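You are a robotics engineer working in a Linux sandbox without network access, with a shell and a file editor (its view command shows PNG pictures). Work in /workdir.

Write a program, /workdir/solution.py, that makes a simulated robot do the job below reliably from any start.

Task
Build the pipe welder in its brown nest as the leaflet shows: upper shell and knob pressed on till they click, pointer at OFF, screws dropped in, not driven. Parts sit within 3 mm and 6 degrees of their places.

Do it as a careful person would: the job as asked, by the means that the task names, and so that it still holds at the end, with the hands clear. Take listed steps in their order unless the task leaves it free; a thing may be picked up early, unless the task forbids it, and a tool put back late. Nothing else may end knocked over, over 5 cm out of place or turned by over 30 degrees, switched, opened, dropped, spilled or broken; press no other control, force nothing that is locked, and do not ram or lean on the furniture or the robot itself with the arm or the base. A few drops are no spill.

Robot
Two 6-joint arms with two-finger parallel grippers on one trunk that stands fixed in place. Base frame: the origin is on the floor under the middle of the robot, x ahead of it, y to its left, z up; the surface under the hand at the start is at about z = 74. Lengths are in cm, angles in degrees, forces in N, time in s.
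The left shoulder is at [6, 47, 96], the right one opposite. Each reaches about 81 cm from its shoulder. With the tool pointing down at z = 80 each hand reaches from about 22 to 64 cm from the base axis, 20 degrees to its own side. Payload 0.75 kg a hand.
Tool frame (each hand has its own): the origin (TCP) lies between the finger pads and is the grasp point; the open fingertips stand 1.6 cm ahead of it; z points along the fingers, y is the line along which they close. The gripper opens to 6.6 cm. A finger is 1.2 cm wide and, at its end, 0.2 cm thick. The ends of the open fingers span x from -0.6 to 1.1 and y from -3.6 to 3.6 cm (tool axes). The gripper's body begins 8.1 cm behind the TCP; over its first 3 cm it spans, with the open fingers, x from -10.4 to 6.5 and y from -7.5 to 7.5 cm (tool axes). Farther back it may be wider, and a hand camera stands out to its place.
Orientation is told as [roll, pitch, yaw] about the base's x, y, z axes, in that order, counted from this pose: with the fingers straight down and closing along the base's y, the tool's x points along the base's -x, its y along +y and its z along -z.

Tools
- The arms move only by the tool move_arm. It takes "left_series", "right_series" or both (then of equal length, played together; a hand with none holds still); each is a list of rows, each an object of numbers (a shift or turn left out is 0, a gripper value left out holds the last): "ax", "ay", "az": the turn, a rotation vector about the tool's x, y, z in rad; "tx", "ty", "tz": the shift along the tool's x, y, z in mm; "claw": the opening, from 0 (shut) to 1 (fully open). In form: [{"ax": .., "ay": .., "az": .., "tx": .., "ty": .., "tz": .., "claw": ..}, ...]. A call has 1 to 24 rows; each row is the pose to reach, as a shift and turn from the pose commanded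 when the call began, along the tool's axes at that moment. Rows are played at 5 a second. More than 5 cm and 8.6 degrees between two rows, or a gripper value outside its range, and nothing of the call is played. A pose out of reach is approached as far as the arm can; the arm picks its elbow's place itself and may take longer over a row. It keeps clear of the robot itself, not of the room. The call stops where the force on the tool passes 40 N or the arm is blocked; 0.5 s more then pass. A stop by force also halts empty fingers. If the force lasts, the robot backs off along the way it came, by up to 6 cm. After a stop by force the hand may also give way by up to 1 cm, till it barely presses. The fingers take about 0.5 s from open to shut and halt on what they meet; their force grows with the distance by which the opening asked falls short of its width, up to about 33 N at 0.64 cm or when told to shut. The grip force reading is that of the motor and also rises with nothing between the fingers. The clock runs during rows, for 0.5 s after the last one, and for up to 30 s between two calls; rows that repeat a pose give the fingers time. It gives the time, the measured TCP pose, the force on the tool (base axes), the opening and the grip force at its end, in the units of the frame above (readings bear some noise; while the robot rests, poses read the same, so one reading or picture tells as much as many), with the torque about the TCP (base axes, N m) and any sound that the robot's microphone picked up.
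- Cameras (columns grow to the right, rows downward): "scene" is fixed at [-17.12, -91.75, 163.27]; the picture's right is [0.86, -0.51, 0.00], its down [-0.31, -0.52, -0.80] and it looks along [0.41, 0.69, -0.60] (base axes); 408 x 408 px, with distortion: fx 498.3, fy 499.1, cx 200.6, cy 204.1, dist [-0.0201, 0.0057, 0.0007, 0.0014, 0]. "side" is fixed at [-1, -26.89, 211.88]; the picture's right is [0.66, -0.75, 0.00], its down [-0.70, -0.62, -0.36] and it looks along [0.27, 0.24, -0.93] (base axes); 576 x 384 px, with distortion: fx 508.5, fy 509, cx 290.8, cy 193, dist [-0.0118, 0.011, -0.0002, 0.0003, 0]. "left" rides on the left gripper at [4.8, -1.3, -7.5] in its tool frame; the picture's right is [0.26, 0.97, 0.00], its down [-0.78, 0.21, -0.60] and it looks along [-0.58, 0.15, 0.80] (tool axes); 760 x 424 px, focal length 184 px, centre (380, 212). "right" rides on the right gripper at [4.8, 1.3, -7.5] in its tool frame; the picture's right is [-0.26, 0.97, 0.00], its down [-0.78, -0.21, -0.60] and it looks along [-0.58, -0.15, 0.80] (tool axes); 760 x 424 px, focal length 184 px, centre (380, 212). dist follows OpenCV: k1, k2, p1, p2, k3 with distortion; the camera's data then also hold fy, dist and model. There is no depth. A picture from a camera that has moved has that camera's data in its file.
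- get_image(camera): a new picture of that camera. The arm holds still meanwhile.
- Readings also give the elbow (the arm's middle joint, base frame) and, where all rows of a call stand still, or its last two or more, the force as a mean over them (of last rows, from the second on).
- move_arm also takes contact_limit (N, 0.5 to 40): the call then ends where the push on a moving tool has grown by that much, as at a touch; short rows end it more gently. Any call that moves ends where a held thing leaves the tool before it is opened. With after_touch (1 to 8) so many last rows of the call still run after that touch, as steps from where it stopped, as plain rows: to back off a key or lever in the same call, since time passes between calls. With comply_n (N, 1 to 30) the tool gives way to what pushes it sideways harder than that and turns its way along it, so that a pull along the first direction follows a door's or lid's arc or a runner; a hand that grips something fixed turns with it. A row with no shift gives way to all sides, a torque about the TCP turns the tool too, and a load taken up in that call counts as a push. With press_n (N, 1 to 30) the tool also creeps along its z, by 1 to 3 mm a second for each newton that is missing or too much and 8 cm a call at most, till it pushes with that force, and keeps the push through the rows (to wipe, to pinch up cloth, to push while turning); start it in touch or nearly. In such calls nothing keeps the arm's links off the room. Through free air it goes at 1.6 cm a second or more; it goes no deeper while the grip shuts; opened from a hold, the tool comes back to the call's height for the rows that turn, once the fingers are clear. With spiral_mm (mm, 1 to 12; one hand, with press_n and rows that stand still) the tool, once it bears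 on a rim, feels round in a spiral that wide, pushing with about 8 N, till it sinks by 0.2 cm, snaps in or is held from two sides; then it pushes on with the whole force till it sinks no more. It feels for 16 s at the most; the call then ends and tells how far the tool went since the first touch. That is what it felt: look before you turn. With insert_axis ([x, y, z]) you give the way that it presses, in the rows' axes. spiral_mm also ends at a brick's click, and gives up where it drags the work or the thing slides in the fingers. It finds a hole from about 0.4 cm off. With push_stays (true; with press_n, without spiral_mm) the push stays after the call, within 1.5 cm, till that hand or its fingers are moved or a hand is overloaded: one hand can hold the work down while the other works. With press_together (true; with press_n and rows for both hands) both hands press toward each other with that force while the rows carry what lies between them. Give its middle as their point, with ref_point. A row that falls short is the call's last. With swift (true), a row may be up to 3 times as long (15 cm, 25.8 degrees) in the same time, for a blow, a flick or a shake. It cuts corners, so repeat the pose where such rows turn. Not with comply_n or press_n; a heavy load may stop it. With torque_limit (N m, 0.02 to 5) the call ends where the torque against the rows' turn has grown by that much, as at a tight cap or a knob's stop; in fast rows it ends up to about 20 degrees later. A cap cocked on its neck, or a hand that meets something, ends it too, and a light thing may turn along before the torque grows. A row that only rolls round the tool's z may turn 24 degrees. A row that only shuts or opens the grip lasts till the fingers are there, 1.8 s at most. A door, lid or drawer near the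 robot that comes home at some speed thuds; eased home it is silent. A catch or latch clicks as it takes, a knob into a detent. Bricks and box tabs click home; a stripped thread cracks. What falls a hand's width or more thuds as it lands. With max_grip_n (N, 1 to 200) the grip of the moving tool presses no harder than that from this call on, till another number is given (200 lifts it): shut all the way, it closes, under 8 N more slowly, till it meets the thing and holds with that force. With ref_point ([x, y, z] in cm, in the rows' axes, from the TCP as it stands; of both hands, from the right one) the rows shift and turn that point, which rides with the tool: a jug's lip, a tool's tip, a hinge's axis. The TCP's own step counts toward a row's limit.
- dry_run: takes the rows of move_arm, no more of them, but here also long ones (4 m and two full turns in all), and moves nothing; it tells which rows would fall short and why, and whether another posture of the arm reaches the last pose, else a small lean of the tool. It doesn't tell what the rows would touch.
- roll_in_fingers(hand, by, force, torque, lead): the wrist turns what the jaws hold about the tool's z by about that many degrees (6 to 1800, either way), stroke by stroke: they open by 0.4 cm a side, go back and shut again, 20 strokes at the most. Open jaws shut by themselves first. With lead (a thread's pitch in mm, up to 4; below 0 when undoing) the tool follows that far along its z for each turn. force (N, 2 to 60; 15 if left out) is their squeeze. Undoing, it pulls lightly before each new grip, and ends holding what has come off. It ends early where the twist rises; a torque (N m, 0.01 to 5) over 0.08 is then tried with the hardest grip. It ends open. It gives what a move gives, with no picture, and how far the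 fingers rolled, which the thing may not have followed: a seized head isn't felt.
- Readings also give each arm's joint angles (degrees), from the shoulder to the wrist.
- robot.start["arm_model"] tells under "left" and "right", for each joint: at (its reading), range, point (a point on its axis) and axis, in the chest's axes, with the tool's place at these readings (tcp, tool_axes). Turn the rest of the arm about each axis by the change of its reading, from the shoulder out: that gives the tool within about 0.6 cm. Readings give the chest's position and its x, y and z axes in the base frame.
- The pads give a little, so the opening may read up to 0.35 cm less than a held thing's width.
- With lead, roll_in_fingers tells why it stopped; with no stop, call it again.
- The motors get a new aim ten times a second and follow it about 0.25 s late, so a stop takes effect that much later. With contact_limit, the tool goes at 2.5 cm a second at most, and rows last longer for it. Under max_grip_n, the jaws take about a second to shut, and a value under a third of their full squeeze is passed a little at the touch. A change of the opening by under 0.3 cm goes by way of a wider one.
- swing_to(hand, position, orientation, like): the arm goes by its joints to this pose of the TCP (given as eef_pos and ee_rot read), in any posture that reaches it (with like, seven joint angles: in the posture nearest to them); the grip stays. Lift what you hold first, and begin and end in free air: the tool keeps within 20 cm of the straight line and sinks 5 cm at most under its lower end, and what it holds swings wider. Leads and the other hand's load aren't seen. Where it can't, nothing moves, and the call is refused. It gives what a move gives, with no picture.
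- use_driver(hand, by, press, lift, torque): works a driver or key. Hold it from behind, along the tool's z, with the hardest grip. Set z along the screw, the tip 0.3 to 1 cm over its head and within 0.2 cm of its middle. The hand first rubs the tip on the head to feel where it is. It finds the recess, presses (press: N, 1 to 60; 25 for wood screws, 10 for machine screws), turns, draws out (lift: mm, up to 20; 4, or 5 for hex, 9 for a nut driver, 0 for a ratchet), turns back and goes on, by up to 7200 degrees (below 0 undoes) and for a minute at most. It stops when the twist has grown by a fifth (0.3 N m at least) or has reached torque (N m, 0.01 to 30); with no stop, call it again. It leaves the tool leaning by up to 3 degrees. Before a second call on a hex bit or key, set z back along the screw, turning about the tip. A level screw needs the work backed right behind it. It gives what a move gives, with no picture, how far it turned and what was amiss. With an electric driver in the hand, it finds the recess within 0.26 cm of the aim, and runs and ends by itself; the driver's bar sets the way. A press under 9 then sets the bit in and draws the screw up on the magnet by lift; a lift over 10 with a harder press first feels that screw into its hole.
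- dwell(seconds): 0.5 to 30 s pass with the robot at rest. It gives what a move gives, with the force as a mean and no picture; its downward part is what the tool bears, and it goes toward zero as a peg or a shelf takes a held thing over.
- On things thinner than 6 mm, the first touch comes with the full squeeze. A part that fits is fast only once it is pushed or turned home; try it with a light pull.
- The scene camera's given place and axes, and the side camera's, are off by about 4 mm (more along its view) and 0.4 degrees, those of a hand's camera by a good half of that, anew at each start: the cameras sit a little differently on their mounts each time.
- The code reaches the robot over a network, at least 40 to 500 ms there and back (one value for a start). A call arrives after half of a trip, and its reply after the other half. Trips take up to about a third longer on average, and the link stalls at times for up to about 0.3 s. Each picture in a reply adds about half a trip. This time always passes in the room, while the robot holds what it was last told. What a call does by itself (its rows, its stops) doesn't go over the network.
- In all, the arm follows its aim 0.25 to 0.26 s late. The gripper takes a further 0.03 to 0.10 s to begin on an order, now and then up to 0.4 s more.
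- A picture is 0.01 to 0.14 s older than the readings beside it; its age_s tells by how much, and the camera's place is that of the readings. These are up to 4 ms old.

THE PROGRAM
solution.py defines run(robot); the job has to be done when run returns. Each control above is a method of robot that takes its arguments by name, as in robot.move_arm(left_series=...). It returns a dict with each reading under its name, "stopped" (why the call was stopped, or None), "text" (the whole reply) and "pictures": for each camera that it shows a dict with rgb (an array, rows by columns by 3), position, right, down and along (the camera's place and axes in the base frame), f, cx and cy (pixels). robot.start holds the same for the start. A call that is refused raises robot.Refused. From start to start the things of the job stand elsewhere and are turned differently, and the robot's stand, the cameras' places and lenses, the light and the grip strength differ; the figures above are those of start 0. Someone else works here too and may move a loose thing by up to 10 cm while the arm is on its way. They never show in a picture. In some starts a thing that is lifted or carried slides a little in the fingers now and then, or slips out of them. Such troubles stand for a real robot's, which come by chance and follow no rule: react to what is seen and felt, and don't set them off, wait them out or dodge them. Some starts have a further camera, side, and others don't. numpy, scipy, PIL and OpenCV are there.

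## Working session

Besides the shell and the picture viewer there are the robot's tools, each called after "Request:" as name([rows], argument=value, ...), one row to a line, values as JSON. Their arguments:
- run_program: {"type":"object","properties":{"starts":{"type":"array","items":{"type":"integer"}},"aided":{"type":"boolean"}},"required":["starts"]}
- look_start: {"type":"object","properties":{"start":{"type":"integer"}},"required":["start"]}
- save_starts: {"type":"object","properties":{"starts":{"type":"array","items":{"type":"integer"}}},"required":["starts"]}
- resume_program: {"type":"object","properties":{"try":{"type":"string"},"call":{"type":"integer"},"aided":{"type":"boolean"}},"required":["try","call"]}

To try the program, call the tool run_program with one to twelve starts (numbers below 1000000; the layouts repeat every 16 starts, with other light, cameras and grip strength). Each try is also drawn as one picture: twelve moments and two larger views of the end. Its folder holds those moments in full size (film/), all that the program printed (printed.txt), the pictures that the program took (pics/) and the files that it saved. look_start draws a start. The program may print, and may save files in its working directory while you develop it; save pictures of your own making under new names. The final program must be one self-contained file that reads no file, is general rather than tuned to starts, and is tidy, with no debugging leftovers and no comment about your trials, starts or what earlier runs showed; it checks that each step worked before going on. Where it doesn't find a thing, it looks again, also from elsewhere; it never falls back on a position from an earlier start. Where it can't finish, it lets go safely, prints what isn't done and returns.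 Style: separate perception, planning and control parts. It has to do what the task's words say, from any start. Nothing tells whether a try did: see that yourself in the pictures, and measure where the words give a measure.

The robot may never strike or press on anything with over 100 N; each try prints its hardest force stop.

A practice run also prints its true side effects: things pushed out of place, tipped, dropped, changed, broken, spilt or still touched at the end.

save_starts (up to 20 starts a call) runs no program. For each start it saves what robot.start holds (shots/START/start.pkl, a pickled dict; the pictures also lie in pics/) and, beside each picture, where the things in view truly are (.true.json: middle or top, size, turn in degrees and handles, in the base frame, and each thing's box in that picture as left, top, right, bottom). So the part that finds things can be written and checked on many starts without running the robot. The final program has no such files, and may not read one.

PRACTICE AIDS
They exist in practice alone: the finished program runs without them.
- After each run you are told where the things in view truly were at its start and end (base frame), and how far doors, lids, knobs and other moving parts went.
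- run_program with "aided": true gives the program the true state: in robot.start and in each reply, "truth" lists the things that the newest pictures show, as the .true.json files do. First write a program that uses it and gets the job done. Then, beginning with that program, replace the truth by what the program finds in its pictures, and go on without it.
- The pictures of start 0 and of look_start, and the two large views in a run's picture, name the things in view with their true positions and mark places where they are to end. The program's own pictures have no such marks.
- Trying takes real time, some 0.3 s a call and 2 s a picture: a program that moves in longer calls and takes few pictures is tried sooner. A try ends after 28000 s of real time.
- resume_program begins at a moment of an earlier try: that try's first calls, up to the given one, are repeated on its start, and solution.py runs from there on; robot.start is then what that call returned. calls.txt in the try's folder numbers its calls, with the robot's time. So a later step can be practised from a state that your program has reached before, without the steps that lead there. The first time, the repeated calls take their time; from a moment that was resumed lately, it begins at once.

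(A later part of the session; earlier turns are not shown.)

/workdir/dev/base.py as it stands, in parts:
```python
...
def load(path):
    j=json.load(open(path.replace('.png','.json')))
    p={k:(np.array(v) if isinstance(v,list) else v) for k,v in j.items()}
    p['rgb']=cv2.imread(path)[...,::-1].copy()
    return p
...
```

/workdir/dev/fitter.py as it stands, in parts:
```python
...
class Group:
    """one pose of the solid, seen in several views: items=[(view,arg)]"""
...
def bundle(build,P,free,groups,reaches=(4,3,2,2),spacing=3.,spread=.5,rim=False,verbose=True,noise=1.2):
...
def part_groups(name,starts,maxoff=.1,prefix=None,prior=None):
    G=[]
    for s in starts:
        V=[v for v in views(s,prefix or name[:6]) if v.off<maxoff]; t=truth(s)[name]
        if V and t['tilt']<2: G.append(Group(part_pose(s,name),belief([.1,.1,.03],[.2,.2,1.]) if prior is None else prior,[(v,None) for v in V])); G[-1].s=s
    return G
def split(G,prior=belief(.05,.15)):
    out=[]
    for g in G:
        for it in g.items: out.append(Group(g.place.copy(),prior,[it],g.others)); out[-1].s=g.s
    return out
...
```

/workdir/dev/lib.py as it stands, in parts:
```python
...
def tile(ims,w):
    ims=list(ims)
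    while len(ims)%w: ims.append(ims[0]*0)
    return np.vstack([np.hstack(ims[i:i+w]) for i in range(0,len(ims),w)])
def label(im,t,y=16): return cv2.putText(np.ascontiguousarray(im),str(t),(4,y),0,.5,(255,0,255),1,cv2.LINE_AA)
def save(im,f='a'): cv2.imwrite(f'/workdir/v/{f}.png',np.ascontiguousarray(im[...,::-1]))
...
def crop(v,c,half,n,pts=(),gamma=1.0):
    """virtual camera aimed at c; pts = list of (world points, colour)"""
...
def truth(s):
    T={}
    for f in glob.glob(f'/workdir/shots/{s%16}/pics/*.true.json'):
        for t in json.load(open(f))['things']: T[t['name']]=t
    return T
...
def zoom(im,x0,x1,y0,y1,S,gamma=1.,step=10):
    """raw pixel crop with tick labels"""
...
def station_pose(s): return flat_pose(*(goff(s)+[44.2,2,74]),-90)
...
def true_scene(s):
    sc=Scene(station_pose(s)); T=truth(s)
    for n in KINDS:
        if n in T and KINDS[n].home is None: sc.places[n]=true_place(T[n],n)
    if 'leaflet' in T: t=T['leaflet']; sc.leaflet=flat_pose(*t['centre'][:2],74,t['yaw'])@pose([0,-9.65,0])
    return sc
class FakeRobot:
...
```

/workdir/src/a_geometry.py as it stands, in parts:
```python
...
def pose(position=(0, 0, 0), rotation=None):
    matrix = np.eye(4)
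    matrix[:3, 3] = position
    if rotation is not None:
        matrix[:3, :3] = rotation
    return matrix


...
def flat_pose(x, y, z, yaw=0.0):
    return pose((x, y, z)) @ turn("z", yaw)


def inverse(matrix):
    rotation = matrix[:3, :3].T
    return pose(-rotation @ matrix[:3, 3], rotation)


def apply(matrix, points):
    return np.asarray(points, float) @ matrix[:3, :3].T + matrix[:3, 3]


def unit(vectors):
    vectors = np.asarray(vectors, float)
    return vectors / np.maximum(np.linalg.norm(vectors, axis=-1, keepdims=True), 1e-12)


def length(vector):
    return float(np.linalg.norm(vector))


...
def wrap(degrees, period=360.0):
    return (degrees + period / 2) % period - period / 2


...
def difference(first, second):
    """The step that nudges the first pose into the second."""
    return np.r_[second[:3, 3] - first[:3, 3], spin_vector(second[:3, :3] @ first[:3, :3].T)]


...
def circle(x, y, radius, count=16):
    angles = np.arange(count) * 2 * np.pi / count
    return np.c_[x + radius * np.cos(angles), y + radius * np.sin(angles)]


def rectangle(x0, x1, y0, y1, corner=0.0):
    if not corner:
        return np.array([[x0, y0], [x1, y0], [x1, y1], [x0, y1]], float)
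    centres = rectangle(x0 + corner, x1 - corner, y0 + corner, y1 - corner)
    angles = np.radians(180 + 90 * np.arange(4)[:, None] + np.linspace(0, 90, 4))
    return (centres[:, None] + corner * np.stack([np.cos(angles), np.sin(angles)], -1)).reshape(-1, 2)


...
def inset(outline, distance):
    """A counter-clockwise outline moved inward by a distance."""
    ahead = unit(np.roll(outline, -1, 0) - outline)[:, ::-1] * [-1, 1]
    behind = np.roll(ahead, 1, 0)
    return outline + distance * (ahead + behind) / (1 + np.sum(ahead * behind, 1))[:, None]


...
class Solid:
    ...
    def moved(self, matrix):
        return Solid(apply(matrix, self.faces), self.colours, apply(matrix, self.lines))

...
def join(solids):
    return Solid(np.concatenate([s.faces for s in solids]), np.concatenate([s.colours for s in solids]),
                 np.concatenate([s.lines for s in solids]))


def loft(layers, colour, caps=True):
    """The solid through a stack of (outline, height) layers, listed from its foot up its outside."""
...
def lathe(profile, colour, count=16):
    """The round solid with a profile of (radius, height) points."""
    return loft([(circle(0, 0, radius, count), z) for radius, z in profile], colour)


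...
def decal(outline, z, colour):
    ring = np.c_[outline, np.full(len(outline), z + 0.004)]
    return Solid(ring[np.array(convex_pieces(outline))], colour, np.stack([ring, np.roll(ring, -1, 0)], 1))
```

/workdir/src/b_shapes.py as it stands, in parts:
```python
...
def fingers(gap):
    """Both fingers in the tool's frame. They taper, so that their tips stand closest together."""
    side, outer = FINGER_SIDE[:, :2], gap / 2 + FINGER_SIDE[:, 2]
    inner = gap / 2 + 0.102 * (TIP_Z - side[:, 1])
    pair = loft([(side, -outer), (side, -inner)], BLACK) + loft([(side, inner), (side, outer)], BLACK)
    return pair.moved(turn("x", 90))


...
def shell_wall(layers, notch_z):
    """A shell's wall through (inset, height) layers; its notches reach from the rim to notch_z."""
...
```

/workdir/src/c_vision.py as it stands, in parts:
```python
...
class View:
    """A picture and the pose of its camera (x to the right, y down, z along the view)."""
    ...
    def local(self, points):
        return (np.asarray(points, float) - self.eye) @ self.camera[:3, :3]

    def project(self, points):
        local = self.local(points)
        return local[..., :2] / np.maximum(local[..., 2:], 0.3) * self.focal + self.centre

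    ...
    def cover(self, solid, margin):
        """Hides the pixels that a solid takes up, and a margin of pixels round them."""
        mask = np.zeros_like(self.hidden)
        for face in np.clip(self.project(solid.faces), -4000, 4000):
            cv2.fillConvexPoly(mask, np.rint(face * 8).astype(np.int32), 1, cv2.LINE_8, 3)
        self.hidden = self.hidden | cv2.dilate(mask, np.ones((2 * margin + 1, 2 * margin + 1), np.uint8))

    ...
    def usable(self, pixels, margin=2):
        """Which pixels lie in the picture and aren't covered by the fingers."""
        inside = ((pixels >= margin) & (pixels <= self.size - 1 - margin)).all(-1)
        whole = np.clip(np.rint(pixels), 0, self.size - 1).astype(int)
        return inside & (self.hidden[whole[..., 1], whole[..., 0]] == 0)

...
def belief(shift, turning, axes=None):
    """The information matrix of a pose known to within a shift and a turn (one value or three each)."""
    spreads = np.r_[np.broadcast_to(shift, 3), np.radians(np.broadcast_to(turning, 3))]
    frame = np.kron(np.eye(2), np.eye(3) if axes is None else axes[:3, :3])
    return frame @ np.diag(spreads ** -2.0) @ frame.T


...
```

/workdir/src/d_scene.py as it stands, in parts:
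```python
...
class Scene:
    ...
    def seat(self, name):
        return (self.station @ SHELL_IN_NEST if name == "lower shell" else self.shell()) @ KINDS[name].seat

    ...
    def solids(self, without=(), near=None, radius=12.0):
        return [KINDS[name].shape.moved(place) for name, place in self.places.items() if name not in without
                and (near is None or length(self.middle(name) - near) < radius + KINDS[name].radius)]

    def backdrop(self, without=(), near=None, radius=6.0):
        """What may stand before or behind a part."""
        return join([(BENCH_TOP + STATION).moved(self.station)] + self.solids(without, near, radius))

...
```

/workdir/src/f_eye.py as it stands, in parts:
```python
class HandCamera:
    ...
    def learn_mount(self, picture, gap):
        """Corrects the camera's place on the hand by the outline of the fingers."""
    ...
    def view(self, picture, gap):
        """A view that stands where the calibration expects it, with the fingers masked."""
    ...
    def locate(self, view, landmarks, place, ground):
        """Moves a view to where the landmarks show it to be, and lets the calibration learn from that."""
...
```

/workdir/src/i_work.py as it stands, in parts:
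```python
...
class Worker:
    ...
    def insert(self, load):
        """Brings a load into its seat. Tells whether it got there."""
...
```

```bash
cd /workdir/dev; cat > replay.py <<'E'
from lib import *
def loadpic(f):
    p=json.load(open(f[:-4]+'.json')); p['rgb']=cv2.imread(f)[...,::-1].copy(); return p
if __name__=='__main__':
    run='../runs/020_start8'; s=8; sc=true_scene(s); names=list(KINDS)
    for n in names[:14]: sc.places[n]=sc.seat(n); sc.seated.append(n)
    a=Arm(FakeRobot(s),'right'); fs=sorted(glob.glob(run+'/pics/*_right.png'))
    print(a.camera.learn_mount(loadpic(fs[0]),6.6)); out={}
    for f,g in zip(fs[1:5],(6.6,4,2.5,1.5)): a.camera.learn_mount(loadpic(f),g)
    for i,f in enumerate(fs[1:]):
        k=int(os.path.basename(f)[:3])
        if 600<k<740: continue
        v=a.camera.view(loadpic(f),[6.6,4,2.5,1.5][i] if i<4 else 2.5); v.cover(fingers(.4).moved(v.tool),2)
        fit=a.camera.locate(v,STATION,sc.station,join([BENCH_TOP.moved(sc.station)]+sc.solids())); print(k,'%.2f'%fit.support,end='; '); v._smooth=None; out[k]=v.__dict__
    pickle.dump(out,open('/tmp/v020.pkl','wb'))
E
python replay.py
cat > o3.py <<'E'
from lib import *
V={}
for k,d in pickle.load(open('/tmp/v020.pkl','rb')).items(): v=View.__new__(View); v.__dict__=d; V[k]=v
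S=station_pose(8)@SHELL_IN_NEST@flat_pose(.04,.02,0,.7)
ims=[]
for h,(x,y) in enumerate(SCREW_HOLES):
    c=apply(S,[x,y,3.82]); L=sorted([(length(v.eye-c),k) for k,v in V.items() if k>745 and v.usable(v.project(c)+np.array([[0,0],[6,0],[-6,0],[0,6],[0,-6]])).all() and v.local(c)[2]>3])
    for _,k in L[:12:2]:
        ring=apply(S,np.c_[circle(x,y,.2,10),np.full(10,3.82)])
        ims.append(label(crop(V[k],c,1.2,300,[(ring,(255,0,0))]),'%d %d'%(h+1,k)))
save(tile(ims,6))
E
python o3.py
```

```text
0.15500704584261266
575 0.57; 577 0.50; 579 0.73; 581 0.71; 747 0.45; 749 0.59; 754 0.56; 756 0.70; 762 0.60; 768 0.64; 771 0.61; 776 0.57; 779 0.58; 785 0.54; 791 0.56; 793 0.44; 799 0.50; 801 0.56; 809 0.56; 817 0.64; 822 0.61; 825 0.67; 831 0.63; 836 0.65; 838 0.41; 845 0.49; 847 0.62; 855 0.65; 862 0.64; 869 0.64; 875 0.66; 877 0.63; 884 0.66; 891 0.66; 893 0.43; 898 0.49; 900 0.59; 906 0.58; 911 0.58; 
```

View /workdir/v/a.png

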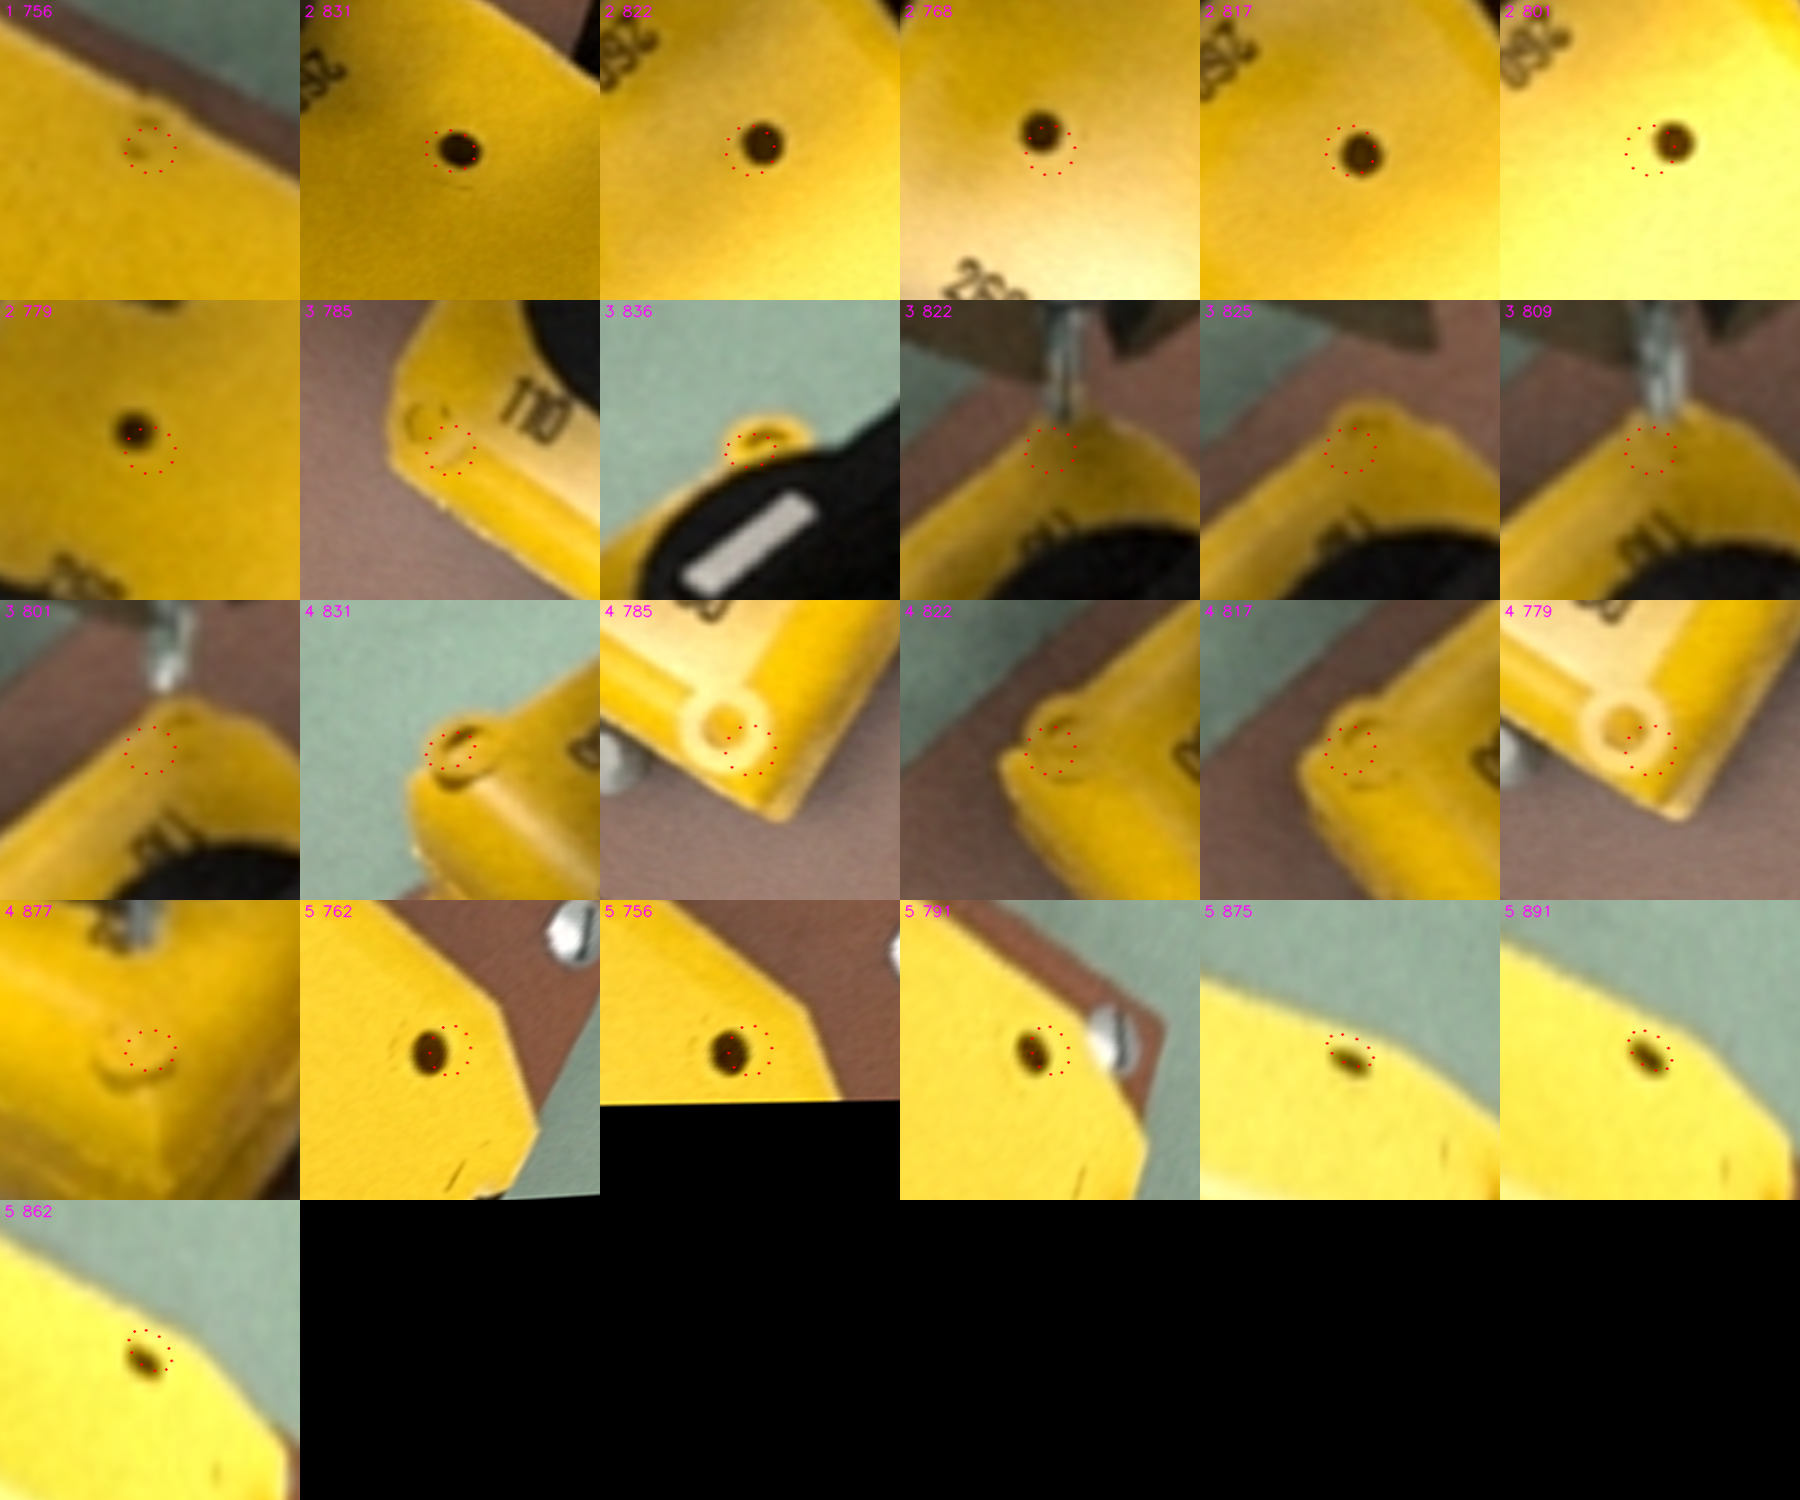

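```bash
cd /workdir/dev; cat fitter.py; sed -n 1,40p f_big.py; ls /tmp/*.pkl
```

```text
from lib import *
class Group:
    """one pose of the solid, seen in several views: items=[(view,arg)]"""
    def __init__(s,place,prior,items,others=None): s.place=place; s.expected=place.copy(); s.prior=prior; s.items=items; s.others=others
def bundle(build,P,free,groups,reaches=(4,3,2,2),spacing=3.,spread=.5,rim=False,verbose=True,noise=1.2):
    P=dict(P); P0=dict(P); n=len(free); sp=np.array([spread.get(k,.5) if isinstance(spread,dict) else spread for k in free])
    for reach in reaches:
        cache={}
        def get(arg):
            if arg not in cache:
                S=build(P,arg); cache[arg]=(S,np.array([(build({**P,k:P[k]+1e-3},arg).lines-S.lines)/1e-3 for k in free]).reshape(n,-1,2,3) if n else np.zeros((0,len(S.lines),2,3)))
            return cache[arg]
        obs=[]
        for g in groups:
            o=[]
            for v,arg in g.items:
                S,dL=get(arg); ol=Outline(v,S,g.place,g.others,spacing)
                if len(ol)<6: continue
                pl,st=ol.matches(v,g.place,reach)
                if rim: st=st*ol.rim[:,None]
                dP=dL[:,ol.line,0]*(1-ol.share)[:,None]+dL[:,ol.line,1]*ol.share[:,None]
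                o.append((v,ol,pl,st,dP))
            obs.append(o)
        dp=np.zeros(n); cur=np.array([P[k]-P0[k] for k in free])
        for tol in np.geomspace(reach,max(.8,reach/3),5):
            H=np.diag(sp**-2.); b=-H@(cur+dp); back=[]; W=[];M=[]
            for g,o in zip(groups,obs):
                A=g.prior.copy(); a=g.prior@difference(g.place,g.expected); B=np.zeros((6,n)); gw=[]
                for v,ol,pl,st,dP in o:
                    pts=apply(g.place,ol.points+np.einsum('k,knj->nj',dp,dP)); lv=np.einsum('nk,nk->n',v.project(pts),ol.normals)
                    mi,w=pick_matches(lv,pl,st,tol); G=level_gradients(v,pts,ol.normals,g.place[:3,3]); J=np.einsum('nj,knj->nk',G[:,:3]@g.place[:3,:3],dP)
                    W.append(w);M.append(mi);gw.append(w); w=w/noise**2
                    A+=(G.T*w)@G; a+=(G.T*w)@mi; B+=(G.T*w)@J; H+=(J.T*w)@J; b+=(J.T*w)@mi
                Ai=np.linalg.inv(A); H-=B.T@Ai@B; b-=B.T@Ai@a; back.append((Ai,a,B)); g.cov=Ai; g.support=np.concatenate(gw).mean() if gw else 0; g.count=sum(map(len,gw))
            d=np.linalg.solve(H,b) if n else np.zeros(0); dp+=d
            for g,(Ai,a,B) in zip(groups,back): g.place=nudged(g.place,Ai@(a-B@d))
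        for k,x in zip(free,dp): P[k]+=x
        W=np.concatenate(W);M=np.concatenate(M)
        if verbose: print('reach',reach,'n',len(W),'support %.3f rms %.3f'%(W.mean(),np.sqrt((W*M*M).sum()/W.sum())))
    if verbose and n:
        sd=np.sqrt(np.diag(np.linalg.inv(H))); print(' '.join('%s=%.3f%s'%(k,P[k],'' if e<.012 else '(%.2f)'%e) for k,e in zip(free,sd)))
    return P
def part_groups(name,starts,maxoff=.1,prefix=None,prior=None):
    G=[]
    for s in starts:
        V=[v for v in views(s,prefix or name[:6]) if v.off<maxoff]; t=truth(s)[name]
        if V and t['tilt']<2: G.append(Group(part_pose(s,name),belief([.1,.1,.03],[.2,.2,1.]) if prior is None else prior,[(v,None) for v in V])); G[-1].s=s
    return G
def split(G,prior=belief(.05,.15)):
    out=[]
    for g in G:
        for it in g.items: out.append(Group(g.place.copy(),prior,[it],g.others)); out[-1].s=g.s
    return out
def sheet(G,S,half,n=360,w=6,c=(0,0,1),maxn=18,gamma=.8,dots=True,f='a'):
    it=[(g,v) for g in G for v,_ in g.items]; it=[it[i] for i in np.unique(np.linspace(0,len(it)-1,maxn).astype(int))]
    save(tile([crop(v,apply(g.place,c),half,n,[(edgepts(v,S,g.place,g.others,2.5),(255,0,0))] if dots else [],gamma) for g,v in it],w),f)
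from fitter import *
import f_lower
DK=(45,45,47); D=(60,35,12)
PH=dict(p0=1.0,p1=2.6,tx=-8.55,ty=.55,ux=-7.8,uy=1.3,vx=-3.3,vy=2.6,b0=1.55,b1=6.5,by=2.7,bz=3.6,f0=6.7,f1=7.6,fy=2.68,fz0=.1,fz1=3.45,fc=.4,w0=7.3,w1=7.9,wy=1.65,wz=3.55,n=1.25,nz0=.9,nz1=2.7,g0=8.3,g1=8.55,gy=1.65,gz0=.5,gz1=3.1,h0=-7.3,h1=-4.1,h2=-.7,hr=.47,rx=2.5,ry=2.2,s0=4.15,s1=5.15,s2=6.15,sw=.08,sy=1.5)
def heater(P,_=None):
    half=[(P['b0'],P['vy']),(P['vx'],P['vy']),(P['ux'],P['uy']),(P['tx'],P['ty'])]; o=np.array(half+[(x,-y) for x,y in half[::-1]])
    BL=(95,130,160)
    S=[prism(o,P['p0'],P['p1'],STEEL),block(P['b0'],P['b1'],-P['by'],P['by'],0,P['bz'],BL),
       prism(rectangle(-P['fz1'],-P['fz0'],-P['fy'],P['fy'],P['fc']),P['f0'],P['f1'],DK).moved(turn('y',90)),
       block(P['w0'],P['w1'],-P['wy'],P['wy'],P['wz']-.15,P['wz'],STEEL),block(P['f1'],P['g0'],-P['n'],P['n'],P['nz0'],P['nz1'],DK),block(P['g0'],P['g1'],-P['gy'],P['gy'],P['gz0'],P['gz1'],DK)]
    S+=[decal(circle(P[k],0,P['hr'],12),P['p1'],(70,70,65)) for k in('h0','h1','h2')]
    S+=[decal(rectangle(P[k]-P['sw'],P[k]+P['sw'],-P['sy'],P['sy']),P['bz'],(50,55,60)) for k in('s0','s1','s2')]
    return join(S)
PL=pickle.load(open('lower.pkl','rb'))
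PU={k:PL[k] for k in PL if k[0] in'xy' or k[:2] in('bx','by')}; PU.update(top=1.9,rb=.75,l0=-.72,l1=3.85,l2=1.05,l3=2.62,kx=-4.97,ky=-2.8,kr=.37,hr=.19,h0=4.11,h1=1.51,hz=.7,i0=1.69,i1=3.28,iz=.65,r0=4.15,r1=2.56,rz=.65)
def upper(P,_=None):
    o=[np.array([P['x%d'%i],P['y%d'%i]]) for i in range(13)]; pts=[];rep=[];z=[]; N={0:(1,'h'),8:(1,'i'),10:(0,'r')}
    for i in range(13):
        pts.append(o[i]);rep.append(1);z.append(0)
        if i in N:
            k,n=N[i]; pts+=[f_lower.on(o[i],o[i+1],k,P[n+'0']),f_lower.on(o[i],o[i+1],k,P[n+'1'])];rep+=[2,2];z+=[0,P[n+'z'],P[n+'z'],0]
    pts=np.array(pts); R=lambda d:np.repeat(inset(pts,d),rep,0); b=P['rb']; t=P['top']; o=np.array(o)
    S=[loft([(R(0),np.array(z)),(R(0),t-b)],YELLOW,False),loft([(inset(o,b*(1-np.cos(a))),t-b+b*np.sin(a)) for a in np.radians([0,30,60,90])],YELLOW,False),decal(inset(o,b),t-.004,YELLOW)]
    S+=[decal(rectangle(P['l0'],P['l1'],P['l2'],P['l3']),t+.01,(70,68,70)),decal(circle(P['kx'],P['ky'],P['kr'],12),t,D)]
    S+=[decal(circle(P['bx%d'%i],P['by%d'%i],P['hr'],10),t,D) for i in(1,4)]
    return join(S)
if __name__=='__main__':
    out=[]
    G=[]
    for s in(9,4,3):
        t=truth(s)['heater unit']; V=[v for v in views(s,'heater') if v.off<.1]; p=part_pose(s,'heater unit'); gr=(BENCH_TOP+STATION).moved(station_pose(s))
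        if s!=9: p=pose(t['centre'],p[:3,:3])@turn('y',t['tilt'])@pose((0,0,-1.8))
        g=Group(p,belief(.05,.3) if s==9 else belief(.6,4),[(v,None) for v in V],gr); g.s=s; G.append(g)
    bundle(heater,PH,[],G,(12,8,5,3),2.); print([g.support for g in G]); G=[g for g in G if g.support>.3]
    P=bundle(heater,PH,list(PH),G,(5,4,3,2),2.,spread=.2); G=split(G); P=bundle(heater,P,list(P),G,(3,2,2),1.5,spread=.2); PH=P
    sheet(G,heater(P),6,500,4,(4,0,2),12,f='a')
    G=part_groups('upper shell',(4,9))
    for g in G: g.others=BENCH_TOP.at(40,0,74)
    P=bundle(upper,PU,[],G,(5,3),2.); P=bundle(upper,P,[k for k in P if k not in('bx1','by1','by4')],G,(5,4,3),2.,spread=.2); G=split(G); P=bundle(upper,P,[k for k in P if k not in('bx1','by1','by4')],G,(3,2,2),1.5,spread=.2)
    sheet(G,upper(P),7,500,4,(-1,1,1),12,f='b'); pickle.dump((PH,P),open('big.pkl','wb'))
/tmp/stationG.pkl
/tmp/v020.pkl
/tmp/views3.pkl
/tmp/views4.pkl
/tmp/views9.pkl
```

```bash
cd /workdir/dev; cat > f_upper.py <<'E'
from fitter import *
V={}
for k,d in pickle.load(open('/tmp/v020.pkl','rb')).items(): v=View.__new__(View); v.__dict__=d; V[k]=v
P={}
for i,(x,y) in enumerate(SCREW_HOLES): P['x%d'%i]=x; P['y%d'%i]=y
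P.update(hr=.175,br=.365,top=1.93,bt=1.93)
def upper(P,_=None):
    top, radius, hole = P['top'], 0.79, (60, 35, 12)
    rounding = [(inset(SHELL_EDGE, radius * (1 - np.cos(angle))), top - radius * (1 - np.sin(angle))) for angle in np.radians([0, 30, 60, 90])]
    return join([shell_wall([(0, 0, True), (0, top - radius, False)], 0.62), loft(rounding, YELLOW, caps=False),
                 decal(inset(SHELL_EDGE, radius), top - 0.004, YELLOW),
                 decal(rectangle(-0.72, 3.86, 1.05, 2.63), top + 0.01, (70, 68, 70)),
                 decal(circle(-4.955, -2.78, 0.37, 12), top, hole)]
                + [(lathe([(P['br'],1.2),(P['br'],P['bt'])],YELLOW,12)+decal(circle(0,0,P['hr'],10),P['bt'],hole if i in(1,4) else (180,140,20))).at(P['x%d'%i],P['y%d'%i]) for i in range(5)])
sc=true_scene(8)
for n in list(KINDS)[:14]: sc.places[n]=sc.seat(n); sc.seated.append(n)
S=station_pose(8)@SHELL_IN_NEST@flat_pose(.04,.02,1.89,.7)
g=Group(S,belief(.2,1),[(v,None) for k,v in V.items() if k>745],sc.backdrop(['upper shell']))
bundle(upper,P,[],[g],(5,3,2),2.); print(difference(station_pose(8)@SHELL_IN_NEST@pose([0,0,1.89]),g.place)*[1,1,1,57,57,57],g.support); g.s=8
G=part_groups('upper shell',(4,9))
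for h in G: h.others=BENCH_TOP.at(40,0,74)
bundle(upper,P,[],G,(5,3),2.)
for GG in ([g],G,[g]+G):
    GG=split(GG); Q=bundle(upper,P,list(P),GG,(4,3,2,2),1.5,spread=.15)
ims=[]
for h in range(5):
    L=[]
    for g in GG:
        v=g.items[0][0]; c=apply(g.place,[Q['x%d'%h],Q['y%d'%h],Q['bt']])
        if v.usable(v.project(c)+np.array([[0,0],[6,0],[-6,0],[0,6],[0,-6]])).all() and v.local(c)[2]>3: L.append((length(v.eye-c)/unit(v.eye-c)[2],id(g),g,v,c))
    for _,_,g,v,c in sorted(L)[:12:2]: ims.append(label(crop(v,c,1.2,300,[(apply(g.place,np.c_[circle(Q['x%d'%h],Q['y%d'%h],Q['hr'],10),np.full(10,Q['bt'])]),(255,0,0))]),'%d s%d'%(h+1,g.s)))
save(tile(ims,6))
E
python f_upper.py
```

```text
reach 5 n 9125 support 0.532 rms 0.694
reach 3 n 7225 support 0.511 rms 0.477
reach 2 n 7123 support 0.463 rms 0.404
[ 0.004  0.079 -0.055 -0.128  0.193 -0.085] 0.4633632467635874
reach 5 n 10455 support 0.753 rms 0.489
reach 3 n 9977 support 0.676 rms 0.362
reach 4 n 9436 support 0.746 rms 0.366
reach 3 n 8656 support 0.715 rms 0.309
reach 2 n 8789 support 0.674 rms 0.275
reach 2 n 8641 support 0.675 rms 0.276
x0=-4.732(0.02) y0=4.930(0.02) x1=-5.160(0.15) y1=0.170(0.15) x2=-6.286 y2=-4.885 x3=-3.377 y3=-5.000 x4=5.225(0.15) y4=3.450(0.15) hr=0.190 br=0.376 top=1.928 bt=1.875(0.02)
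reach 4 n 13296 support 0.805 rms 0.329
reach 3 n 14222 support 0.748 rms 0.275
reach 2 n 14244 support 0.715 rms 0.239
reach 2 n 14263 support 0.716 rms 0.238
x0=-4.734 y0=4.930 x1=-5.172 y1=0.159 x2=-6.254 y2=-4.877 x3=-3.362 y3=-4.999 x4=5.238 y4=3.445 hr=0.190 br=0.359 top=1.902 bt=1.947
reach 4 n 22732 support 0.778 rms 0.348
reach 3 n 23750 support 0.721 rms 0.292
reach 2 n 24244 support 0.674 rms 0.257
reach 2 n 24068 support 0.677 rms 0.259
x0=-4.736 y0=4.939 x1=-5.170 y1=0.161 x2=-6.263 y2=-4.876 x3=-3.362 y3=-4.998 x4=5.243 y4=3.444 hr=0.182 br=0.362 top=1.911 bt=1.927
```

View /workdir/v/a.png

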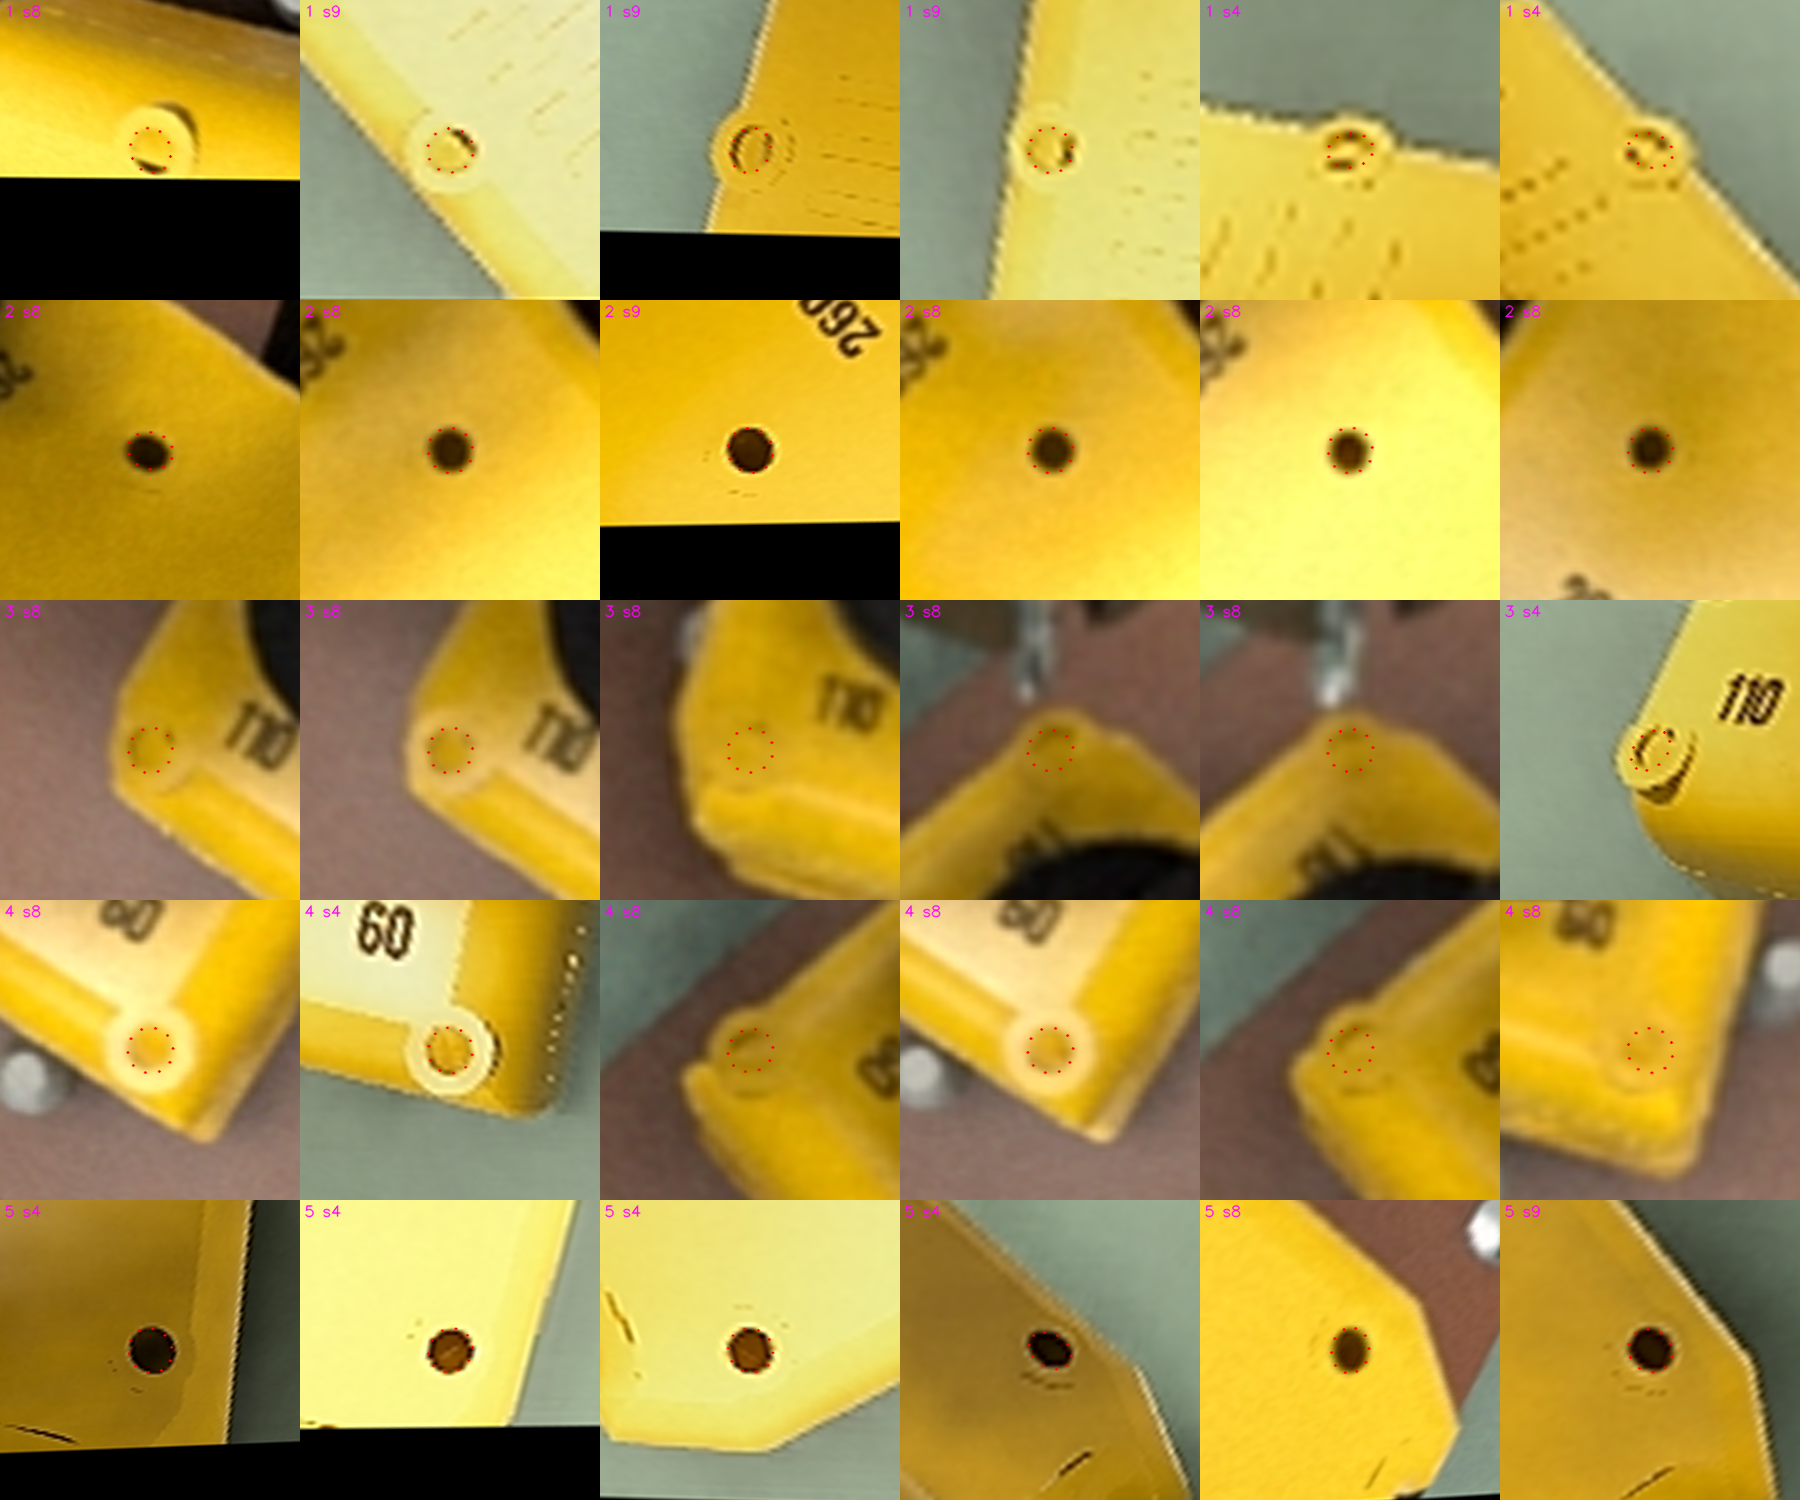

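```bash
cd /workdir/dev; cat > o4.py <<'E'
from lib import *
ims=[]
for k in (799,801,809,817,822,825,845,847,855,862,869,875,877,884,898,900,906,771):
    im=cv2.imread('../runs/020_start8/pics/%d_right.png'%k)[...,::-1]
    ims.append(label(zoom(im,355,395,150,215,7,.8)[::-1,::-1],k))
save(tile(ims,6))
E
python o4.py
```

```text
(no output)
```

View /workdir/v/a.png

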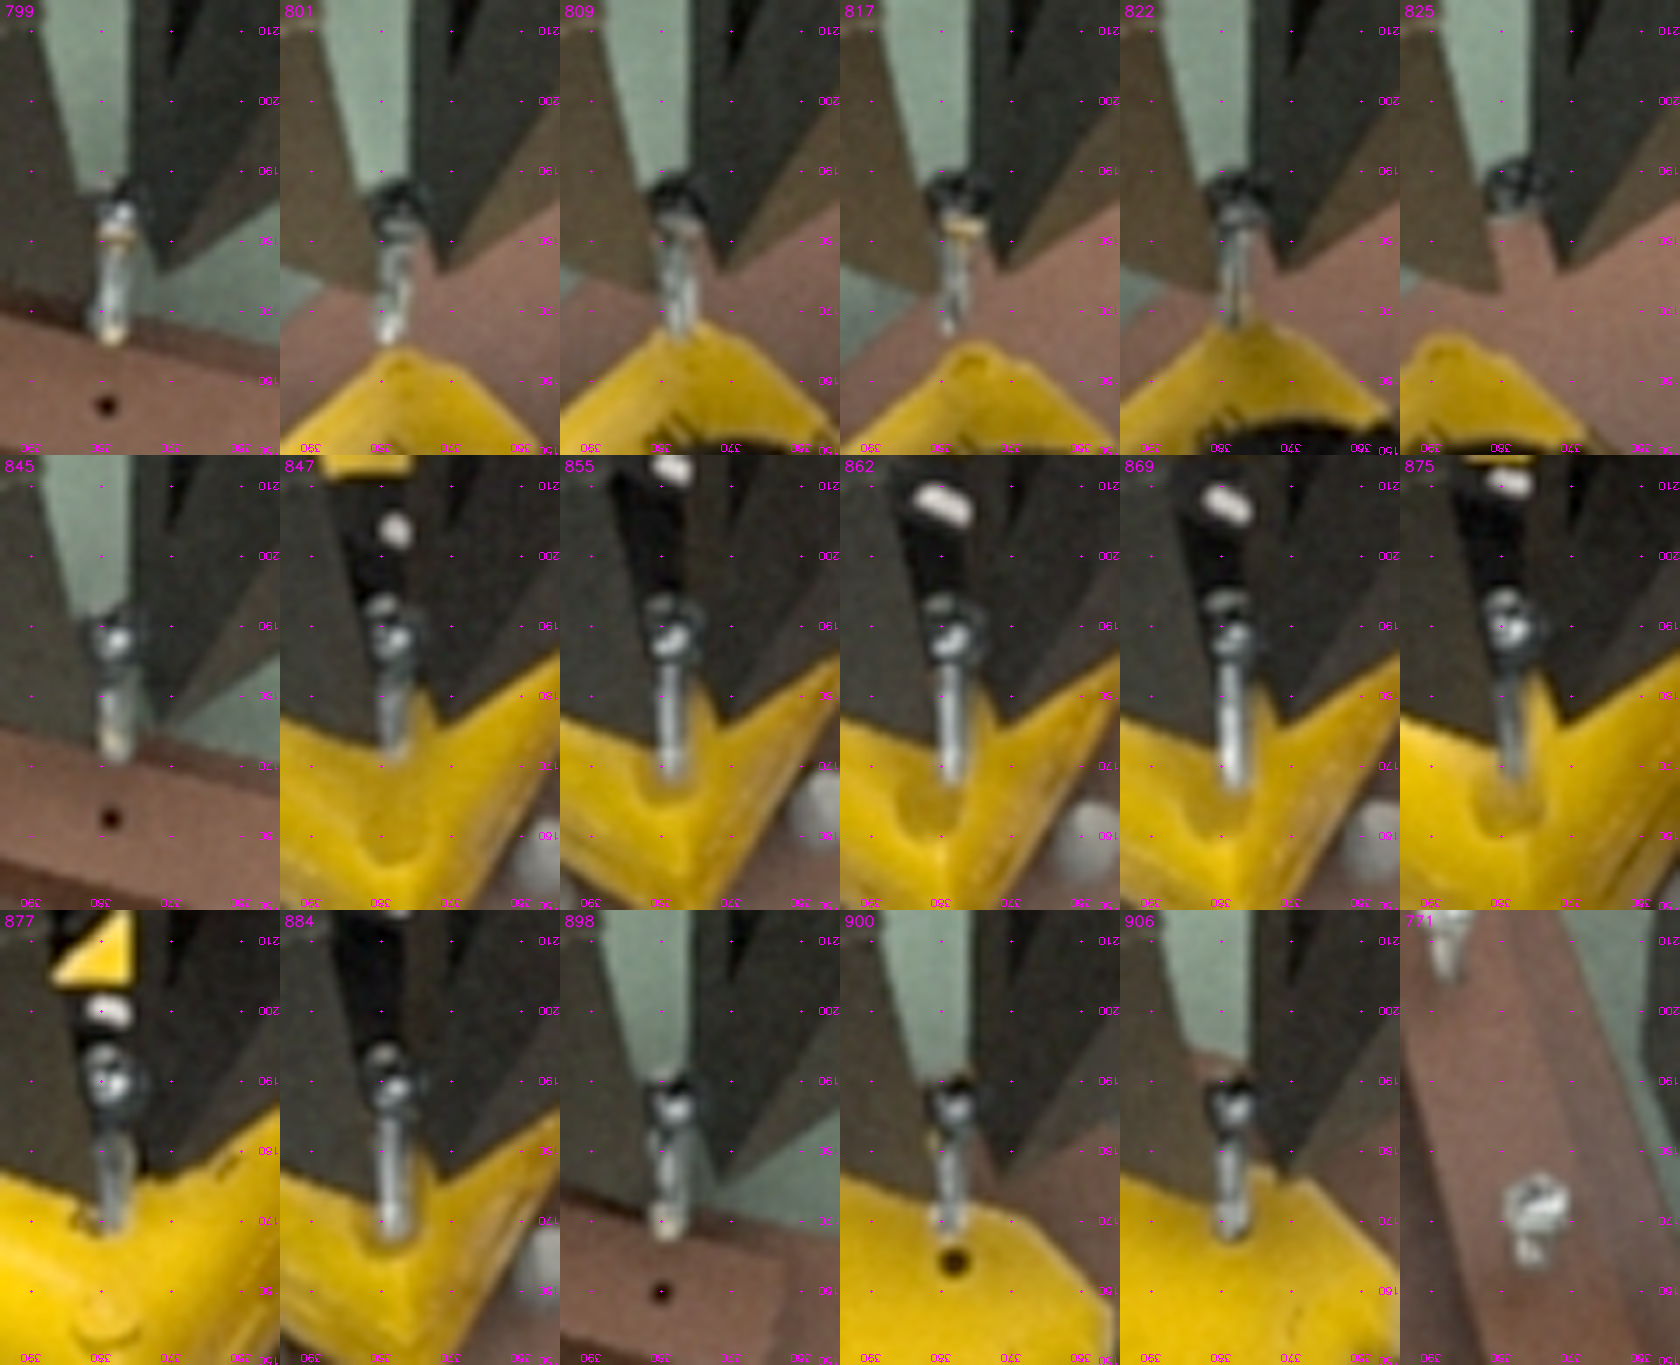

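```bash
cd /workdir/dev; python - <<'E'
from lib import *
ims=[]
for k in (586,592,595,600,602,608,610,615,620):
    im=cv2.imread('../runs/020_start8/pics/%d_left.png'%k)[...,::-1]
    ims.append(label(im[::-1,::-1][40:,80:680],k))
save(tile(ims,3))
E
python - <<'E'
import sys; sys.path.insert(0,'/workdir/dev')
from lib import *
for s in range(16):
    t=truth(s)['heater unit']; print(s,apply(inverse(station_pose(s)),t['centre']).round(1),wrap(t['yaw']+90),t['tilt'],t['foot_top_z'],t['size'])
print(t)
E
```

```text
0 [-22.5  11.7   1.8] 178.0 0 [74.0, 77.6] [17.1, 5.5, 3.6]
1 [-20.2   9.1   1.8] 48.0 0 [74.0, 77.6] [17.1, 5.5, 3.6]
2 [-15.2   6.6   1.8] 90.0 0 [74.0, 77.6] [17.1, 5.5, 3.6]
3 [-21.9   9.3   2. ] -165.0 11 [72.8, 79.2] [17.1, 5.5, 3.6]
4 [-33.2  10.    2.1] 78.0 3 [73.9, 78.4] [17.1, 5.5, 3.6]
5 [-25.3   6.8   1.8] 100.0 0 [74.0, 77.6] [17.1, 5.5, 3.6]
6 [-32.2  15.5   1.8] 173.0 0 [74.0, 77.6] [17.1, 5.5, 3.6]
7 [-34.6  10.3   1.9] -146.0 10 [72.8, 79.1] [17.1, 5.5, 3.6]
8 [-28.2  -2.8   1.9] 98.0 8 [73.0, 78.9] [17.1, 5.5, 3.6]
9 [-28.    9.8   1.8] 96.0 0 [74.0, 77.6] [17.1, 5.5, 3.6]
10 [-20.7  10.8   1.8] 25.0 0 [74.0, 77.6] [17.1, 5.5, 3.6]
11 [-22.9   4.3   2.4] -177.0 0 [74.6, 78.2] [17.1, 5.5, 3.6]
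12 [-27.8   9.2   2.1] 33.0 2 [73.9, 78.2] [17.1, 5.5, 3.6]
13 [-21.9   8.    2.3] 167.0 10 [74.0, 78.5] [17.1, 5.5, 3.6]
14 [-31.2   8.8   2.2] 21.0 7 [74.0, 78.3] [17.1, 5.5, 3.6]
15 [-27.2  10.6   2. ] -106.0 8 [72.9, 79.0] [17.1, 5.5, 3.6]
{'name': 'heater unit', 'centre': [54.8, 29.2, 76.0], 'size': [17.1, 5.5, 3.6], 'yaw': 164.0, 'tilt': 8, 'foot_top_z': [72.9, 79.0], 'box': [393, 195, 442, 240]}
```

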